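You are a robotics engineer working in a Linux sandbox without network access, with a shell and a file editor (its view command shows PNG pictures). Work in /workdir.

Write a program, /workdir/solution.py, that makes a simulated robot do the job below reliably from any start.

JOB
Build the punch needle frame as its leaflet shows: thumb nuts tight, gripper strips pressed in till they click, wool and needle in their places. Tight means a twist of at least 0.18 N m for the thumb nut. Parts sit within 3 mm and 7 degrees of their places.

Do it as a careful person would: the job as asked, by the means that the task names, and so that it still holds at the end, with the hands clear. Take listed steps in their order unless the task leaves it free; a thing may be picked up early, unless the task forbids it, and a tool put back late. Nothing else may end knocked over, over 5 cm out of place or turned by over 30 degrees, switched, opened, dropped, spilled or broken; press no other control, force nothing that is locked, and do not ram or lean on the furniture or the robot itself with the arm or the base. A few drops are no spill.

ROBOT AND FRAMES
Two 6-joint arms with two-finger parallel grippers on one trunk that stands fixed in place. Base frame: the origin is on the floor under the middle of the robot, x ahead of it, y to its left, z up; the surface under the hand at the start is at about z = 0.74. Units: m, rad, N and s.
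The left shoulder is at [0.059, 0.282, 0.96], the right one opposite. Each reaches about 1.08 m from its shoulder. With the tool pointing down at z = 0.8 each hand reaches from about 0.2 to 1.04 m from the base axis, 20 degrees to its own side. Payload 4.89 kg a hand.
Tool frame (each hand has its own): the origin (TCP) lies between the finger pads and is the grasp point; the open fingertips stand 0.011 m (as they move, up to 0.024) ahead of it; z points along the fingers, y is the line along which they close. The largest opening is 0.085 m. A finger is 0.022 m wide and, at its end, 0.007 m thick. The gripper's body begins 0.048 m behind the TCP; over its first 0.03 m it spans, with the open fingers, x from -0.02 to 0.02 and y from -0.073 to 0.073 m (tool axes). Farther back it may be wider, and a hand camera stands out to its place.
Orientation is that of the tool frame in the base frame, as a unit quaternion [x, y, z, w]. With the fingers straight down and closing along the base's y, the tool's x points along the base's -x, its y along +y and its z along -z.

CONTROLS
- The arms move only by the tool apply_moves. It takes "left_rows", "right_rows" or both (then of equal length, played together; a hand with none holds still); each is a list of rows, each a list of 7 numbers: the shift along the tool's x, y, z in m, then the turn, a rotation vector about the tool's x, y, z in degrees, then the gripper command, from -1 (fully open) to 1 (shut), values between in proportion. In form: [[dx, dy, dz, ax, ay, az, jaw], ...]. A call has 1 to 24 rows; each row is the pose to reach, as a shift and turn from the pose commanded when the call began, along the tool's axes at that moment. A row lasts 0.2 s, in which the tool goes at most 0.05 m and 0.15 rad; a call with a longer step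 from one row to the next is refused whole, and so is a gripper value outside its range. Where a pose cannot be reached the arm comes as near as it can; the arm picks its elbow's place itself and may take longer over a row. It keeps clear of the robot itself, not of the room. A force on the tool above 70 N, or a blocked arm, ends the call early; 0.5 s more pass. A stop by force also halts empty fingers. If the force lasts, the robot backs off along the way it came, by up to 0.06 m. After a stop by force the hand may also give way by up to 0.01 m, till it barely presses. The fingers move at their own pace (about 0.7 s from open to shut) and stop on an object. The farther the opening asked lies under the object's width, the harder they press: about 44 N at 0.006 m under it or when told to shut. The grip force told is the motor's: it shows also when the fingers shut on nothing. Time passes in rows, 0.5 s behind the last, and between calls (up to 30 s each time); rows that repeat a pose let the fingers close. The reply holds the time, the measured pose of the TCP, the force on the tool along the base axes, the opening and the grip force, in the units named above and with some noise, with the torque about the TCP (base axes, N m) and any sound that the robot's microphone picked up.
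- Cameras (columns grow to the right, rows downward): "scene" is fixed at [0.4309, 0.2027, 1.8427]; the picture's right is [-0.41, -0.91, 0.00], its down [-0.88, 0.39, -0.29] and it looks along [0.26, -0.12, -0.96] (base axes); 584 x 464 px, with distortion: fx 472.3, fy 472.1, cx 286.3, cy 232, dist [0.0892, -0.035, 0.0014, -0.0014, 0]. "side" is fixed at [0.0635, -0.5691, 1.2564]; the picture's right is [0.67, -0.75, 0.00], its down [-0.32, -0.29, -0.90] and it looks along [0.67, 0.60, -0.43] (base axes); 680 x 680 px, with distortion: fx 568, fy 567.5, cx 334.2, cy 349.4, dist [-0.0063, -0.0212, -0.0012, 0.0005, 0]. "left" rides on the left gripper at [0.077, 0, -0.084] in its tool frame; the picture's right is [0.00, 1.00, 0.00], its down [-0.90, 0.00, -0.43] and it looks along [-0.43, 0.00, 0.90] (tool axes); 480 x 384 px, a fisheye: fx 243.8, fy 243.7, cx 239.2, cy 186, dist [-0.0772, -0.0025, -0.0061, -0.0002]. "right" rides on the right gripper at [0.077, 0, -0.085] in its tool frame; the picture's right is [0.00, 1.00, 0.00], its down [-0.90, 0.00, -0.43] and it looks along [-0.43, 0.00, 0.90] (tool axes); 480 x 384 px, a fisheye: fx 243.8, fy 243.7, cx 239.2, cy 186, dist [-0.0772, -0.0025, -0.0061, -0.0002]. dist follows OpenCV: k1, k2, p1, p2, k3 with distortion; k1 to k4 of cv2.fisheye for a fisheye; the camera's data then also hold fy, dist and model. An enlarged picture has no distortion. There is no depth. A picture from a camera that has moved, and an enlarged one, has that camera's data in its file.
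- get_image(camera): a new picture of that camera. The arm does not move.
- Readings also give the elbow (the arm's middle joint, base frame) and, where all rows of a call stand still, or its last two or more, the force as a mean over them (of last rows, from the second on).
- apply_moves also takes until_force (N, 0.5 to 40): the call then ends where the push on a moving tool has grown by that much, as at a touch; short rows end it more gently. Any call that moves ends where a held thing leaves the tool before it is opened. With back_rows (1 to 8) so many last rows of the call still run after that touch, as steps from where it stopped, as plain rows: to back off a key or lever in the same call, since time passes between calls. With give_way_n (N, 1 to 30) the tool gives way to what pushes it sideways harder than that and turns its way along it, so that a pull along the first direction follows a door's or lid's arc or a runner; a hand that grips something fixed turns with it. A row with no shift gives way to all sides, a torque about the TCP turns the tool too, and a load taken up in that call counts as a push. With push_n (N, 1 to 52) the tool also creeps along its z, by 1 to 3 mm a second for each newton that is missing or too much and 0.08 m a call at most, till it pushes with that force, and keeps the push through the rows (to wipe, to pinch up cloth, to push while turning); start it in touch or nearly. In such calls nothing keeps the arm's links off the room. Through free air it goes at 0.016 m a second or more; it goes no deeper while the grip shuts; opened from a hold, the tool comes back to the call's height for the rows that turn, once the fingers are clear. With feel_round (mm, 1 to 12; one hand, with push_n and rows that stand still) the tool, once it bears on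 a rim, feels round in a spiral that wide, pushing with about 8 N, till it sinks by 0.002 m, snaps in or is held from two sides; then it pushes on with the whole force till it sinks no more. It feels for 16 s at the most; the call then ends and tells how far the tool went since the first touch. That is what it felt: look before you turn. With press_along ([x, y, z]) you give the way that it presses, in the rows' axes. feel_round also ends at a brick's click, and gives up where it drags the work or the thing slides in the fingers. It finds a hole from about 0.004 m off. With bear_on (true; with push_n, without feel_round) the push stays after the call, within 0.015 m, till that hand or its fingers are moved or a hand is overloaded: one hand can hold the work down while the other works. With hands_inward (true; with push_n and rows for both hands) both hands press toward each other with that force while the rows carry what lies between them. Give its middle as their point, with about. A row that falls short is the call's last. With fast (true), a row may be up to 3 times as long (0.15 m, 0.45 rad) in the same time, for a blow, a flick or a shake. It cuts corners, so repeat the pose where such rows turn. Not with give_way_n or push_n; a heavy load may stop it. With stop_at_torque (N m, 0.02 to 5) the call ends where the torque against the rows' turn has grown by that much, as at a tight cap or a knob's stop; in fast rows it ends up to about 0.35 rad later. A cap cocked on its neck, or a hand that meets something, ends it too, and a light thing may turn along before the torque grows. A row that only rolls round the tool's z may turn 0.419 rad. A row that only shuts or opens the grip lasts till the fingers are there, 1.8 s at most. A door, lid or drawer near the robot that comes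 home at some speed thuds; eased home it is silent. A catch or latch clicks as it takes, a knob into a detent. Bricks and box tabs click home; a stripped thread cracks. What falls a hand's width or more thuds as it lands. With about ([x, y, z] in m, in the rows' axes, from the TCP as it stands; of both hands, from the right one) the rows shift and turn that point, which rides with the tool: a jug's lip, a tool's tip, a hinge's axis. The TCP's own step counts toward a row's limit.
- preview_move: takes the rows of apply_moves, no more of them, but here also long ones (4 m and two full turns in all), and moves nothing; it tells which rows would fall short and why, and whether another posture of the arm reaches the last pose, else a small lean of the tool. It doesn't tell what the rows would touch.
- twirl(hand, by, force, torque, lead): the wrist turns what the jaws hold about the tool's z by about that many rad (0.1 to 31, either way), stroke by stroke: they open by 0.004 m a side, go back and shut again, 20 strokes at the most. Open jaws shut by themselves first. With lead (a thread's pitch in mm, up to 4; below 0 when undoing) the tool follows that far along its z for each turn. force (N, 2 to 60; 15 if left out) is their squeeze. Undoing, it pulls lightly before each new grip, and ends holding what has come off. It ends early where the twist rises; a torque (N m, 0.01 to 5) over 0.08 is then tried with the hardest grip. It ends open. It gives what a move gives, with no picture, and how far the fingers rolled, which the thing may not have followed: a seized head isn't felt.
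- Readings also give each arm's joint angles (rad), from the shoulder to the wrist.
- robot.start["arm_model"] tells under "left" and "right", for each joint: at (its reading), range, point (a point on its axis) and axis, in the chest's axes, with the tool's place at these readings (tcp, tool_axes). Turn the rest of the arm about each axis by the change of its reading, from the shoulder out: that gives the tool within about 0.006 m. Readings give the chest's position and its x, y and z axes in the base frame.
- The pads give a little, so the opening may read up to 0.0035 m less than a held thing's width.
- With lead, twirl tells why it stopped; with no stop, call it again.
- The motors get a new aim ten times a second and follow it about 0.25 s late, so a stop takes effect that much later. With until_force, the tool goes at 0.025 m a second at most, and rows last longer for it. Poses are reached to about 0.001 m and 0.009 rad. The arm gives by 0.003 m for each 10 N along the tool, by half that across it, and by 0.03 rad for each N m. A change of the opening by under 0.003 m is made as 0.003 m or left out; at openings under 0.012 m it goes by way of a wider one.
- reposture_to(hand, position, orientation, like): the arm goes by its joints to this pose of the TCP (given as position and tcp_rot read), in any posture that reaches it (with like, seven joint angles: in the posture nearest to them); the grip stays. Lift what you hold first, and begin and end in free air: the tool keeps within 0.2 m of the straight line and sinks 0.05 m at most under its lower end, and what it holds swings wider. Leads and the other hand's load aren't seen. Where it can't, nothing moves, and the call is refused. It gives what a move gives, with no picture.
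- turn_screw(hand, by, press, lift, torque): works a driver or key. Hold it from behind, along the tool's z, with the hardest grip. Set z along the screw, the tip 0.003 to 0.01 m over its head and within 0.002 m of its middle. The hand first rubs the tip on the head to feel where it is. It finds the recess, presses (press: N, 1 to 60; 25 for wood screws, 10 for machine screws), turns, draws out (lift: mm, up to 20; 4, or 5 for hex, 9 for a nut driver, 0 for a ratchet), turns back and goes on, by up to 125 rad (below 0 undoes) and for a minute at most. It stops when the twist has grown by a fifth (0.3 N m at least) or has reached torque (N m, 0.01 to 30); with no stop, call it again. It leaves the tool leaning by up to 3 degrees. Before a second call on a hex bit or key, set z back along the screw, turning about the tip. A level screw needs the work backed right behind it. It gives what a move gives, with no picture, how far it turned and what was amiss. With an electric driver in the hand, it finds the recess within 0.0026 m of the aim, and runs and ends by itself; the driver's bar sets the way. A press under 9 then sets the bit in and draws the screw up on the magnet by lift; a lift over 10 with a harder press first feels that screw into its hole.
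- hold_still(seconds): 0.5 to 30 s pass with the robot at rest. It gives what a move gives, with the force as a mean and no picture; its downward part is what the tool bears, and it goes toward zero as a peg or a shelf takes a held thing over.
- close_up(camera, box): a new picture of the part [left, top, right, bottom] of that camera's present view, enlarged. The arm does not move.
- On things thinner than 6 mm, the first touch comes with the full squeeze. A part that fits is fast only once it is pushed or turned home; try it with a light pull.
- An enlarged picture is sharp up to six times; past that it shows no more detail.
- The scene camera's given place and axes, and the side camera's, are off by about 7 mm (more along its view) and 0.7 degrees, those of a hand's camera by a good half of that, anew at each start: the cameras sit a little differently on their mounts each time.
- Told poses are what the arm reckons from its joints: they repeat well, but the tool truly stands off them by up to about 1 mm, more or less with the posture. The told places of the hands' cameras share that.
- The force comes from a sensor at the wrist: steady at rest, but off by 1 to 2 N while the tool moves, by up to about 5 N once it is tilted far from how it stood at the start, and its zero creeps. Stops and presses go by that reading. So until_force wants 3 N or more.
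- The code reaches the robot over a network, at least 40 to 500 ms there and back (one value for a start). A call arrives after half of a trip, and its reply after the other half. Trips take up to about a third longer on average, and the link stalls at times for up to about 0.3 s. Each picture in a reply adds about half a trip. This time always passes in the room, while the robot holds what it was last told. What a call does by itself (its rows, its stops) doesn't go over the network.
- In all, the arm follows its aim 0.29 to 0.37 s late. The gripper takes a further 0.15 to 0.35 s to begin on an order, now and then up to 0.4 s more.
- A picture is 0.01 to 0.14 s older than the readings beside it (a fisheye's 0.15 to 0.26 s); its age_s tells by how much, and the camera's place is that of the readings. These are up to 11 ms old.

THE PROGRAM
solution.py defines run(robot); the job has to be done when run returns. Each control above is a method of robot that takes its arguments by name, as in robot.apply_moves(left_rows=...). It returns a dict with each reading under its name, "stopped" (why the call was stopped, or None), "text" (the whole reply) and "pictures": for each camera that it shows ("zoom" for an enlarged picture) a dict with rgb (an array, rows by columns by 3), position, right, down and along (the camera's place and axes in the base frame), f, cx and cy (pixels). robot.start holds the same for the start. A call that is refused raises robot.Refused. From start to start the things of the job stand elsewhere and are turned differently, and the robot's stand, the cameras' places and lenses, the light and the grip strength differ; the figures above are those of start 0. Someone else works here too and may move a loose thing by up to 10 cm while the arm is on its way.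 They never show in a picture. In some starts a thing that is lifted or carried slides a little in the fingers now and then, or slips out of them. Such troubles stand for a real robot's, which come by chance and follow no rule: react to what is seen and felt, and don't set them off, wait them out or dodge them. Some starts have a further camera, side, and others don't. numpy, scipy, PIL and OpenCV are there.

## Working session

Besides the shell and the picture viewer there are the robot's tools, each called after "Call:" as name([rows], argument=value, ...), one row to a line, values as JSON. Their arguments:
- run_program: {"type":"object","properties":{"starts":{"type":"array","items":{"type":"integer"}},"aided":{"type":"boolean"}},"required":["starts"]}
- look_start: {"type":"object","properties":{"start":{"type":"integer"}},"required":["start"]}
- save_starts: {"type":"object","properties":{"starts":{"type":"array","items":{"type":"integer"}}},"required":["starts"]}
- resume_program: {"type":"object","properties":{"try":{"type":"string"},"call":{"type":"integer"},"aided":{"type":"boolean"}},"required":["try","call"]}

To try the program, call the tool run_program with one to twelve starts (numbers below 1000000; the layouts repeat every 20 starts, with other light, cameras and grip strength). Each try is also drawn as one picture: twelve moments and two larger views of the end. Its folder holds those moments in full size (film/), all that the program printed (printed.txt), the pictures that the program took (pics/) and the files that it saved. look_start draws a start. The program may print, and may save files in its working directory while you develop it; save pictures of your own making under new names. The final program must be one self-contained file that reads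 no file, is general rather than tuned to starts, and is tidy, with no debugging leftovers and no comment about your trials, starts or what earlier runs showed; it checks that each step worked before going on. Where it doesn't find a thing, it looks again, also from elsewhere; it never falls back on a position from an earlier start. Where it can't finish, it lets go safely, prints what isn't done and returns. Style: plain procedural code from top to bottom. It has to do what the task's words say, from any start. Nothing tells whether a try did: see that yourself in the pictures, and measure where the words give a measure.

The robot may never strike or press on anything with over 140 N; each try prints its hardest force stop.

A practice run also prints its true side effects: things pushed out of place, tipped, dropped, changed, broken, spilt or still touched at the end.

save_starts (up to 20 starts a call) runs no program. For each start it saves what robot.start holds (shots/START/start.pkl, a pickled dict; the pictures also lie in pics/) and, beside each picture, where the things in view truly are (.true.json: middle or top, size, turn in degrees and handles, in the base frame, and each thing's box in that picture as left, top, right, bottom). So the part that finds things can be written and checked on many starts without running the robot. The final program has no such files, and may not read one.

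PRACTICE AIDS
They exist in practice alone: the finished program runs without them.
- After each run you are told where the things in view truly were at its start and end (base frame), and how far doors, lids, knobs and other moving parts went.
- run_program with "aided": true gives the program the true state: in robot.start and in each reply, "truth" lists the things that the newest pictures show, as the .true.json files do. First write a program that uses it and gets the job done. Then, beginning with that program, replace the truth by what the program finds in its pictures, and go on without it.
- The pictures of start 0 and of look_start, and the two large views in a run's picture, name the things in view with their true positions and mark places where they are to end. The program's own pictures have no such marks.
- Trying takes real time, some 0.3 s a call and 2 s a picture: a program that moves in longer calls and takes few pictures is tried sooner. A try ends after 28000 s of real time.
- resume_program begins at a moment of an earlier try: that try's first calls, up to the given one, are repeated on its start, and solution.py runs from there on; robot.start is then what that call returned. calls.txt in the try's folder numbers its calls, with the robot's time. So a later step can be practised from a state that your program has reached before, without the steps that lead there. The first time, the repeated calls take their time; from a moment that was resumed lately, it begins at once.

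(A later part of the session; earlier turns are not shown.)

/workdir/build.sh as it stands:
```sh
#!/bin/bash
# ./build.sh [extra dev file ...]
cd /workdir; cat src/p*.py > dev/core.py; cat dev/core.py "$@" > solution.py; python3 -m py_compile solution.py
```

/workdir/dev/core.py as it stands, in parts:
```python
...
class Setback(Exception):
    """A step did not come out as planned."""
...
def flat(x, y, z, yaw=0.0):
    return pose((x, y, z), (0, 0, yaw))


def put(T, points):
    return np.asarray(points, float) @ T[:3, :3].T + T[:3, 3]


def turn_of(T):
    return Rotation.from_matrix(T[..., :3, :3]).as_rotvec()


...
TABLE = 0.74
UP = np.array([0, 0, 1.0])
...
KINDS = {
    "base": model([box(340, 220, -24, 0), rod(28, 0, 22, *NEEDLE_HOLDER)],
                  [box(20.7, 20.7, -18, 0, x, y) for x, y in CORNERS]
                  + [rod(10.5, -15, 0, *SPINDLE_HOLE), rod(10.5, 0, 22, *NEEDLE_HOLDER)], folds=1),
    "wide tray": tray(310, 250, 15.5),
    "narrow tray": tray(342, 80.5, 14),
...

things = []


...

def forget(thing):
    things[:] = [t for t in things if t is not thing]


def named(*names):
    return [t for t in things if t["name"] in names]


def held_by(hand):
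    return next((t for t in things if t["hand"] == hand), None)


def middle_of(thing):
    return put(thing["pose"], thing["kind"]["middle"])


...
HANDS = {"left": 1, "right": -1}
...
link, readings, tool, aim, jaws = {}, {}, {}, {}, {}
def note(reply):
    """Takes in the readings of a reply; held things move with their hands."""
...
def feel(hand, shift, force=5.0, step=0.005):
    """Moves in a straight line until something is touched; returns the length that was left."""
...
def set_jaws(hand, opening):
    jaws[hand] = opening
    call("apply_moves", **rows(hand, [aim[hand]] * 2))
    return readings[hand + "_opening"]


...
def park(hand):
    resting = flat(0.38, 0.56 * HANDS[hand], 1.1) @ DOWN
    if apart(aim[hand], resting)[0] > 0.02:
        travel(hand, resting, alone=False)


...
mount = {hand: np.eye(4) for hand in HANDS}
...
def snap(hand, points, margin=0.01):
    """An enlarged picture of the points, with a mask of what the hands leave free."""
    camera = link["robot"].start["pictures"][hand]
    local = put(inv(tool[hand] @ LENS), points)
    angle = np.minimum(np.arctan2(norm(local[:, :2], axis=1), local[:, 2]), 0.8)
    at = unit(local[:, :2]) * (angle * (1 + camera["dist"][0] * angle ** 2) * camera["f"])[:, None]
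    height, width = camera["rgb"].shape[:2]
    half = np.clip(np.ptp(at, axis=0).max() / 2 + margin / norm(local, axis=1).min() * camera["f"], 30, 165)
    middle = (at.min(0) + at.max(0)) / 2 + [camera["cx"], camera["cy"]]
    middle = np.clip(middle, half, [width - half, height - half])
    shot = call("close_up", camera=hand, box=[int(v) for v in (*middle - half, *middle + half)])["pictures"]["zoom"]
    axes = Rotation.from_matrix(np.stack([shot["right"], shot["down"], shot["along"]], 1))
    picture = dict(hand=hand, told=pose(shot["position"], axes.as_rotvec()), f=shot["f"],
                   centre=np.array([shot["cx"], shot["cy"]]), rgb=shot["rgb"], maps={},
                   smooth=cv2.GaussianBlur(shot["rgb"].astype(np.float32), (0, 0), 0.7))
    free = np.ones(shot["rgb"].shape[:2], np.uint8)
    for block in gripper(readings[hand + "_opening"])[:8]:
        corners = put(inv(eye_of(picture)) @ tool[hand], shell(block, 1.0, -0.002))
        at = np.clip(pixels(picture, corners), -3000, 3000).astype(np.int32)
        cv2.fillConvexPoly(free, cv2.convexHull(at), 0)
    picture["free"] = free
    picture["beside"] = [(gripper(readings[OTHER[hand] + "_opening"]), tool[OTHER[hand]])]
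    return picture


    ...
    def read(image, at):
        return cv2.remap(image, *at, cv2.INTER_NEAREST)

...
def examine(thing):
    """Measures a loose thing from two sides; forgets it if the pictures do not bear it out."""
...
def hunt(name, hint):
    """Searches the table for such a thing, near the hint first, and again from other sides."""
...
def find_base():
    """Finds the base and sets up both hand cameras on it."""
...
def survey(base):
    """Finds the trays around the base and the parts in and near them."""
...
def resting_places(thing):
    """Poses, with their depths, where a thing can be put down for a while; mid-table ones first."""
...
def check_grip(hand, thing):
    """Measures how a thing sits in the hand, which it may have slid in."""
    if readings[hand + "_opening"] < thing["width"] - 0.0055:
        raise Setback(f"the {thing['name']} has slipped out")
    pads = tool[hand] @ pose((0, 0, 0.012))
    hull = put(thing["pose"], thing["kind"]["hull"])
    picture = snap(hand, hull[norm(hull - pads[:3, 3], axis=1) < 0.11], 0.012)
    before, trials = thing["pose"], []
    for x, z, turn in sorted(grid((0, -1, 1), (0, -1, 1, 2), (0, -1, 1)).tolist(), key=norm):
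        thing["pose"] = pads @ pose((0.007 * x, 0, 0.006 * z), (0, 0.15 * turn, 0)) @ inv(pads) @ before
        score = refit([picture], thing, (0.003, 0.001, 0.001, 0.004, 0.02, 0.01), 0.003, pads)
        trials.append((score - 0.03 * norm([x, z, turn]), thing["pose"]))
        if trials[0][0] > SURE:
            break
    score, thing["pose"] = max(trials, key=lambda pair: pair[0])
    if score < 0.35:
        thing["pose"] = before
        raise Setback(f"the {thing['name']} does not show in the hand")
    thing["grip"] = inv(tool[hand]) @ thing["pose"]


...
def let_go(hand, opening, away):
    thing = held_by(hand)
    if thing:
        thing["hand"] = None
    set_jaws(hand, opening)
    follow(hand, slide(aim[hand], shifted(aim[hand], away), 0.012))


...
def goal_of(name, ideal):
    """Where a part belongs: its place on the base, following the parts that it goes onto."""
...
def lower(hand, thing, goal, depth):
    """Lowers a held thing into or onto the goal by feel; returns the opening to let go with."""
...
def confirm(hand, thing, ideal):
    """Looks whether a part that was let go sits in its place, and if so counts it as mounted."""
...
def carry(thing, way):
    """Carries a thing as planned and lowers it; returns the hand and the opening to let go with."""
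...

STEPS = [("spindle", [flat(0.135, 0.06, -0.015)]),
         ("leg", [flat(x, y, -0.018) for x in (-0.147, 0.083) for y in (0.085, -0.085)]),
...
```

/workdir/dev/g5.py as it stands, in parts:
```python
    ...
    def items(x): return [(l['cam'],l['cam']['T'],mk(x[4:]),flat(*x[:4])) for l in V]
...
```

```bash
cd /workdir; python3 - <<'E'
s=open('src/p4_job.py').read()
a=s.index('STEPS = [')
s=s[:a]+'''def holds(hand, thing):
    return readings[hand + "_opening"] > thing["width"] - 0.0055 and readings[hand + "_grip_force"] > 3


def free_hands():
    """Puts down what a hand still holds, and notes what it has lost."""
    call("hold_still", seconds=0.5)
    for hand in HANDS:
        thing = held_by(hand)
        if not thing:
            continue
        thing["ideal"] = None
        for place, depth in itertools.islice(itertools.chain([(thing["origin"], 0.025)], resting_places(thing)), 12):
            if holds(hand, thing) and thing["hand"]:
                try:
                    let_go(hand, lower(hand, thing, place, depth), 0.04 * UP)
                except Setback:
                    continue
        if thing["hand"]:
            if holds(hand, thing):
                feel(hand, (TABLE - middle_of(thing)[2]) * UP)
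            forget(thing)
            let_go(hand, thing["width"] + 0.012, 0.03 * UP)


def tighten(hand, nut):
    call("twirl", hand=hand, by=12, force=15, torque=0.25, lead=1.0)
    aim[hand] = tool[hand]


def click_in(hand, strip):
    pass


# ---------------------------------------------------------------- the job

STEPS = [("spindle", [flat(0.135, 0.06, -0.015)]),
         ("leg", [flat(x, y, -0.018) for x in (-0.147, 0.083) for y in (0.085, -0.085)]),
         ("long rail", [flat(-0.032, y, 0.074) for y in (0.085, -0.085)]),
         ("short rail", [flat(x, 0, 0.074, np.pi / 2) for x in (0.083, -0.147)]),
         ("nut", [flat(x, y, 0.094) for x in (-0.147, 0.083) for y in (0.085, -0.085)]),
         ("long strip", [flat(-0.032, y, 0.086) for y in (0.085, -0.085)]),
         ("short strip", [flat(x, 0, 0.086, np.pi / 2) for x in (-0.147, 0.083)]),
         ("wool", [flat(0.135, 0.06, 0)]),
         ("needle", [flat(0.135, -0.06, -0.011)])]


def advance(name, ideal):
    """Brings one such part a step nearer to its place on the base; True once it is there."""
    goal = goal_of(name, ideal)
    loose = [t for t in named(name) if t["seat"] is None]
    if loose:
        thing = min(loose, key=lambda t: (-t.get("moves", 0), norm(middle_of(t)[:2] - goal[:2, 3])))
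        examine(thing)
    else:
        thing = hunt(name, last_seen.get(name, goal[:3, 3]))
    way = thing and plan(thing, goal)
    if not way:
        raise Setback(f"there is no way to take a {name}")
    arrives = way["goal"] is goal
    thing.update(ideal=ideal if arrives else None, moves=1)
    hand, opening = carry(thing, way)
    if arrives and name == "nut":
        tighten(hand, thing)
    let_go(hand, opening, 0.04 * UP)
    if arrives:
        if "strip" in name:
            click_in(hand, thing)
        confirm(hand, thing, ideal)
    return arrives


def mount_part(name, ideal):
    for _ in range(3):
        try:
            if advance(name, ideal):
                return
        except Setback as setback:
            print(f"Setback: {setback}.")
            free_hands()
    raise Setback(f"a {name} could not be mounted")


def prepare(robot):
    link.update(robot=robot, cameras=robot.start["pictures"])
    note(robot.start)
    for hand in HANDS:
        aim[hand], jaws[hand] = tool[hand], readings[hand + "_opening"]
    for hand in HANDS:
        park(hand)
        set_jaws(hand, 0.02)
    survey(find_base())


def run(robot):
    prepare(robot)
'''
s=s.replace('''    if readings[hand + "_opening"] < thing["width"] - 0.0055:
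        raise Setback(f"the {thing['name']} has slipped out")''','''    if not holds(hand, thing):
        raise Setback(f"the {thing['name']} has slipped out")''')
open('src/p4_job.py','w').write(s)
s=open('src/p0_shapes.py').read()
s=s.replace('things = []\n','things, last_seen = [], {}\n').replace('''def forget(thing):
''','''def forget(thing):
    last_seen[thing["name"]] = thing["pose"][:3, 3]
''')
open('src/p0_shapes.py','w').write(s)
s=open('src/p2_see.py').read()
s=s.replace('link["robot"].start["pictures"][hand]','link["cameras"][hand]')
open('src/p2_see.py','w').write(s)
E
cat > dev/h.py <<'E'


# ======== development harness ========
import pickle,time,base64,zlib,sys,builtins,traceback
np.set_printoptions(precision=1,suppress=True,linewidth=200)
LOGF=open('log.txt','w'); N=[0]; PICS=[]; T0=time.time()
def log(*a): builtins.print('[%d]'%N[0],*a,file=LOGF,flush=True)
def print(*a):
    log(*a)
    if not str(a[0]).startswith(' '): builtins.print('[%d]'%N[0],*a)
_call=call
def call(control,**a):
    N[0]+=1
    r=_call(control,**a)
    h=a.get('hand') or ('left' if 'left_rows' in a else 'right')
    opts={k:v for k,v in a.items() if 'rows' not in k and k not in('box','camera','press_along')}
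    if control!='close_up':
        skip=('left_','right_','chest','clock','left ','right ')
        extra=[l for l in r['text'].split('\n') if l.strip() and (not l.startswith(skip) or 'mean' in l) and 'allow' not in l]
        if opts or r['stopped'] or extra or VERBOSE:
            log('     .',control,h,opts,'p',tool[h][:3,3]*1e3,'F',r[h+'_contact_force'],'M',r[h+'_wrist_torque'],'w %.1f g %.0f'%(1e3*r[h+'_opening'],r[h+'_grip_force']),'STOP:'+r['stopped'] if r['stopped'] else '',' / '.join(extra)[:400])
    return r
VERBOSE=False
_snap=snap
def snap(*a,**k):
    p=_snap(*a,**k); q={k:v for k,v in p.items() if k not in('smooth','maps','rgb','free')}
    q.update(n=N[0],jpg=cv2.imencode('.png',p['rgb'])[1],free=cv2.imencode('.png',p['free'])[1],tool=tool[p['hand']].copy(),by=sys._getframe(1).f_code.co_name+'<'+sys._getframe(2).f_code.co_name,things=state_things(),fits=[],mount=mount[p['hand']].copy())
    p['rec']=q; PICS.append(q); return p
def state_things(): return [{k:v for k,v in t.items() if k!='kind'} for t in things]
_refit=refit
def refit(pictures,thing,*a,**k):
    b=thing['pose']; s=_refit(pictures,thing,*a,**k); who=sys._getframe(1).f_code.co_name
    if who not in('spot','survey'):
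        fr=tool[thing['hand']] if thing.get('hand') else np.eye(4); m=thing['kind']['middle']
        log('    refit',who,thing['name'],'%.2f'%s,'d',fr[:3,:3].T@(put(thing['pose'],m)-put(b,m))*1e3,fr[:3,:3].T@turn_of(thing['pose']@inv(b))*1e3,'at',thing['pose'][:3,3]*1e3,np.round(thing.get('ripples',[]),1) if who=='examine' else '')
        for p in pictures:
            if 'rec' in p: p['rec']['fits'].append((thing['name'],thing['pose'].copy(),float(s)))
    return s
_trim=trim
def trim(hand,target,about=None):
    e=lambda:(tool[hand]@inv(target)); ab=target[:3,3] if about is None else about
    b=((put(e(),ab)-ab)*1e3,turn_of(e())*1e3); _trim(hand,target,about); log('    trim',*b,'->',(put(e(),ab)-ab)*1e3,turn_of(e())*1e3)
_plan=plan
def plan(thing,goal):
    t=time.time(); w=_plan(thing,goal)
    if w: T=w['twin']@w['grasp']; log('  plan',thing['name'],w['hand'],'pass' if w['second'] else '','' if w['goal'] is goal else 'relay','cost %.2f lean %d open %.0f'%(w['cost'],np.degrees(np.arccos(-T[2,2].clip(-1,1)))+.5,w['opening']*1e3),'grasp',w['grasp'][:3,3]*1e3,'%.0fs'%(time.time()-t))
    return w
_close_on=close_on
def close_on(hand,thing,*a):
    try: _close_on(hand,thing,*a)
    finally: log('    closed w %.1f g %.0f'%(readings[hand+'_opening']*1e3,readings[hand+'_grip_force']),readings[hand+'_contact_force'])
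def checkpoint(i):
    cams={h:{k:(v if k!='rgb' else v[:,:,:0]) for k,v in link['cameras'][h].items()} for h in HANDS}
    pickle.dump(dict(i=i,n=N[0],things=state_things(),mount=mount,wood=wood,aim=aim,jaws=jaws,cameras=cams,last_seen=last_seen,readings={k:v for k,v in readings.items() if k not in('pictures','truth','arm_model')}),open('ck%02d.pkl'%i,'wb')); log('CHECKPOINT',i,'%.0fs'%(time.time()-T0))
def restore(robot,blob):
    S=pickle.loads(zlib.decompress(base64.b64decode(blob))); link.update(robot=robot,cameras=S['cameras']); N[0]=S['n']
    things[:]=[dict(t,kind=KINDS[t['name']]) for t in S['things']]
    for d,k in((mount,'mount'),(wood,'wood'),(aim,'aim'),(jaws,'jaws'),(last_seen,'last_seen'),(readings,'readings')): d.update(S[k])
    note(robot.start); return S['i']
RESUME=None; LAST=99
def run(robot):
    try:
        first=0
        if RESUME: first=restore(robot,RESUME)
        else:
            prepare(robot)
            for h in HANDS: log(h,mount[h][:3,3]*1e3,turn_of(mount[h])*1e3)
            log('survey',[(t['name'],round(float(t.get('score',0)),2)) for t in things if 'score' in t])
        seats=[(n,T) for n,L in STEPS for T in L]
        for i in range(first,min(LAST+1,len(seats))):
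            checkpoint(i); log('==',i,seats[i][0]); mount_part(*seats[i])
        checkpoint(i+1)
        for h in HANDS: park(h)
    except Setback as e: print('GAVE UP',e)
    finally: pickle.dump(PICS,open('pics.pkl','wb'))
E
cat > dev/mk.py <<'E'
#!/usr/bin/env python3
"""mk.py [last=N] [from=runs/dir:i] [extra.py]"""
import sys,base64,zlib,pickle,subprocess
tail='';files=['dev/h.py']
for a in sys.argv[1:]:
    if a.startswith('last='): tail+='LAST=%s\n'%a[5:]
    elif a.startswith('from='):
        d,i=a[5:].split(':'); b=open('/workdir/%s/ck%02d.pkl'%(d,int(i)),'rb').read(); print('call',pickle.loads(b)['n']); tail+='RESUME=%r\n'%base64.b64encode(zlib.compress(b)).decode()
    else: files.append(a)
open('/tmp/tail.py','w').write(tail); subprocess.run(['/workdir/build.sh',*files,'/tmp/tail.py'])
E
chmod +x dev/mk.py; dev/mk.py last=8
```

```text
(no output)
```

Call:
run_program(starts=[27])

```text
start 27: the program ran to its end; ended at 280 s after 115 calls; force stops 0; side effects: none; picture: runs/009_start27/film.png
truly, at the start (base frame, m): frame base middle [0.629, 0.114, 0.763], turned -91.0 degrees; frame leg middle [0.501, -0.291, 0.813], turned -91.0 degrees; frame leg middle [0.573, -0.292, 0.813], turned -91.0 degrees; frame leg middle [0.645, -0.293, 0.813], turned -91.0 degrees; frame leg middle [0.717, -0.294, 0.813], turned -91.0 degrees; long rail middle [0.592, 0.565, 0.756], turned 5.0 degrees; long rail middle [0.597, 0.507, 0.756], turned 5.0 degrees; short rail middle [0.602, 0.449, 0.756], turned 5.0 degrees; short rail middle [0.608, 0.392, 0.756], turned 5.0 degrees; wool spindle middle [0.71, -0.193, 0.791], turned -91.0 degrees; rug wool cake middle [0.46, -0.01, 0.767], turned -90.0 degrees; rug needle middle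 [0.71, -0.238, 0.809], turned -91.0 degrees; thumb nut middle [0.473, 0.235, 0.754], turned 166.0 degrees; thumb nut middle [0.47, 0.179, 0.754], turned 17.0 degrees; thumb nut middle [0.46, 0.129, 0.754], turned -90.0 degrees; thumb nut middle [0.461, 0.054, 0.754], turned -145.0 degrees
truly, at the end (base frame, m): frame base middle [0.629, 0.115, 0.763], turned -91.0 degrees; frame leg middle [0.501, -0.291, 0.813], turned -91.0 degrees; frame leg middle [0.573, -0.292, 0.813], turned -91.0 degrees; frame leg middle [0.645, -0.293, 0.813], turned -91.0 degrees; frame leg middle [0.717, -0.293, 0.813], turned -91.0 degrees; long rail middle [0.592, 0.565, 0.756], turned 5.0 degrees; long rail middle [0.597, 0.507, 0.756], turned 5.0 degrees; short rail middle [0.602, 0.449, 0.756], turned 5.0 degrees; short rail middle [0.608, 0.392, 0.756], turned 5.0 degrees; wool spindle middle [0.688, -0.021, 0.788], turned -60.0 degrees; rug wool cake middle [0.46, -0.01, 0.767], turned -90.0 degrees; rug needle middle [0.71, -0.238, 0.809], turned -91.0 degrees; thumb nut middle [0.473, 0.235, 0.754], turned 166.0 degrees; thumb nut middle [0.47, 0.179, 0.754], turned 17.0 degrees; thumb nut middle [0.46, 0.129, 0.754], turned -90.0 degrees; thumb nut middle [0.461, 0.054, 0.754], turned -145.0 degrees
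[57] Setback: the spindle does not sit in its place.
[85] Setback: the spindle does not sit in its place.
[114] Setback: the spindle does not sit in its place.
[115] GAVE UP a spindle could not be mounted
```

```bash
cd /workdir && wc -l src/*.py && cat build.sh && cat dev/mk.py dev/h.py
```

```text
  270 src/p0_shapes.py
  217 src/p1_arm.py
  430 src/p2_see.py
  173 src/p3_plan.py
  320 src/p4_job.py
 1410 total
#!/bin/bash
# ./build.sh [extra dev file ...]
cd /workdir; cat src/p*.py > dev/core.py; cat dev/core.py "$@" > solution.py; python3 -m py_compile solution.py
#!/usr/bin/env python3
"""mk.py [last=N] [from=runs/dir:i] [extra.py]"""
import sys,base64,zlib,pickle,subprocess
tail='';files=['dev/h.py']
for a in sys.argv[1:]:
    if a.startswith('last='): tail+='LAST=%s\n'%a[5:]
    elif a.startswith('from='):
        d,i=a[5:].split(':'); b=open('/workdir/%s/ck%02d.pkl'%(d,int(i)),'rb').read(); print('call',pickle.loads(b)['n']); tail+='RESUME=%r\n'%base64.b64encode(zlib.compress(b)).decode()
    else: files.append(a)
open('/tmp/tail.py','w').write(tail); subprocess.run(['/workdir/build.sh',*files,'/tmp/tail.py'])


# ======== development harness ========
import pickle,time,base64,zlib,sys,builtins,traceback
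np.set_printoptions(precision=1,suppress=True,linewidth=200)
LOGF=open('log.txt','w'); N=[0]; PICS=[]; T0=time.time()
def log(*a): builtins.print('[%d]'%N[0],*a,file=LOGF,flush=True)
def print(*a):
    log(*a)
    if not str(a[0]).startswith(' '): builtins.print('[%d]'%N[0],*a)
_call=call
def call(control,**a):
    N[0]+=1
    r=_call(control,**a)
    h=a.get('hand') or ('left' if 'left_rows' in a else 'right')
    opts={k:v for k,v in a.items() if 'rows' not in k and k not in('box','camera','press_along')}
    if control!='close_up':
        skip=('left_','right_','chest','clock','left ','right ')
        extra=[l for l in r['text'].split('\n') if l.strip() and (not l.startswith(skip) or 'mean' in l) and 'allow' not in l]
        if opts or r['stopped'] or extra or VERBOSE:
            log('     .',control,h,opts,'p',tool[h][:3,3]*1e3,'F',r[h+'_contact_force'],'M',r[h+'_wrist_torque'],'w %.1f g %.0f'%(1e3*r[h+'_opening'],r[h+'_grip_force']),'STOP:'+r['stopped'] if r['stopped'] else '',' / '.join(extra)[:400])
    return r
VERBOSE=False
_snap=snap
def snap(*a,**k):
    p=_snap(*a,**k); q={k:v for k,v in p.items() if k not in('smooth','maps','rgb','free')}
    q.update(n=N[0],jpg=cv2.imencode('.png',p['rgb'])[1],free=cv2.imencode('.png',p['free'])[1],tool=tool[p['hand']].copy(),by=sys._getframe(1).f_code.co_name+'<'+sys._getframe(2).f_code.co_name,things=state_things(),fits=[],mount=mount[p['hand']].copy())
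    p['rec']=q; PICS.append(q); return p
def state_things(): return [{k:v for k,v in t.items() if k!='kind'} for t in things]
_refit=refit
def refit(pictures,thing,*a,**k):
    b=thing['pose']; s=_refit(pictures,thing,*a,**k); who=sys._getframe(1).f_code.co_name
    if who not in('spot','survey'):
        fr=tool[thing['hand']] if thing.get('hand') else np.eye(4); m=thing['kind']['middle']
        log('    refit',who,thing['name'],'%.2f'%s,'d',fr[:3,:3].T@(put(thing['pose'],m)-put(b,m))*1e3,fr[:3,:3].T@turn_of(thing['pose']@inv(b))*1e3,'at',thing['pose'][:3,3]*1e3,np.round(thing.get('ripples',[]),1) if who=='examine' else '')
        for p in pictures:
            if 'rec' in p: p['rec']['fits'].append((thing['name'],thing['pose'].copy(),float(s)))
    return s
_trim=trim
def trim(hand,target,about=None):
    e=lambda:(tool[hand]@inv(target)); ab=target[:3,3] if about is None else about
    b=((put(e(),ab)-ab)*1e3,turn_of(e())*1e3); _trim(hand,target,about); log('    trim',*b,'->',(put(e(),ab)-ab)*1e3,turn_of(e())*1e3)
_plan=plan
def plan(thing,goal):
    t=time.time(); w=_plan(thing,goal)
    if w: T=w['twin']@w['grasp']; log('  plan',thing['name'],w['hand'],'pass' if w['second'] else '','' if w['goal'] is goal else 'relay','cost %.2f lean %d open %.0f'%(w['cost'],np.degrees(np.arccos(-T[2,2].clip(-1,1)))+.5,w['opening']*1e3),'grasp',w['grasp'][:3,3]*1e3,'%.0fs'%(time.time()-t))
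    return w
_close_on=close_on
def close_on(hand,thing,*a):
    try: _close_on(hand,thing,*a)
    finally: log('    closed w %.1f g %.0f'%(readings[hand+'_opening']*1e3,readings[hand+'_grip_force']),readings[hand+'_contact_force'])
def checkpoint(i):
    cams={h:{k:(v if k!='rgb' else v[:,:,:0]) for k,v in link['cameras'][h].items()} for h in HANDS}
    pickle.dump(dict(i=i,n=N[0],things=state_things(),mount=mount,wood=wood,aim=aim,jaws=jaws,cameras=cams,last_seen=last_seen,readings={k:v for k,v in readings.items() if k not in('pictures','truth','arm_model')}),open('ck%02d.pkl'%i,'wb')); log('CHECKPOINT',i,'%.0fs'%(time.time()-T0))
def restore(robot,blob):
    S=pickle.loads(zlib.decompress(base64.b64decode(blob))); link.update(robot=robot,cameras=S['cameras']); N[0]=S['n']
    things[:]=[dict(t,kind=KINDS[t['name']]) for t in S['things']]
    for d,k in((mount,'mount'),(wood,'wood'),(aim,'aim'),(jaws,'jaws'),(last_seen,'last_seen'),(readings,'readings')): d.update(S[k])
    note(robot.start); return S['i']
RESUME=None; LAST=99
def run(robot):
    try:
        first=0
        if RESUME: first=restore(robot,RESUME)
        else:
            prepare(robot)
            for h in HANDS: log(h,mount[h][:3,3]*1e3,turn_of(mount[h])*1e3)
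            log('survey',[(t['name'],round(float(t.get('score',0)),2)) for t in things if 'score' in t])
        seats=[(n,T) for n,L in STEPS for T in L]
        for i in range(first,min(LAST+1,len(seats))):
            checkpoint(i); log('==',i,seats[i][0]); mount_part(*seats[i])
        checkpoint(i+1)
        for h in HANDS: park(h)
    except Setback as e: print('GAVE UP',e)
    finally: pickle.dump(PICS,open('pics.pkl','wb'))
```

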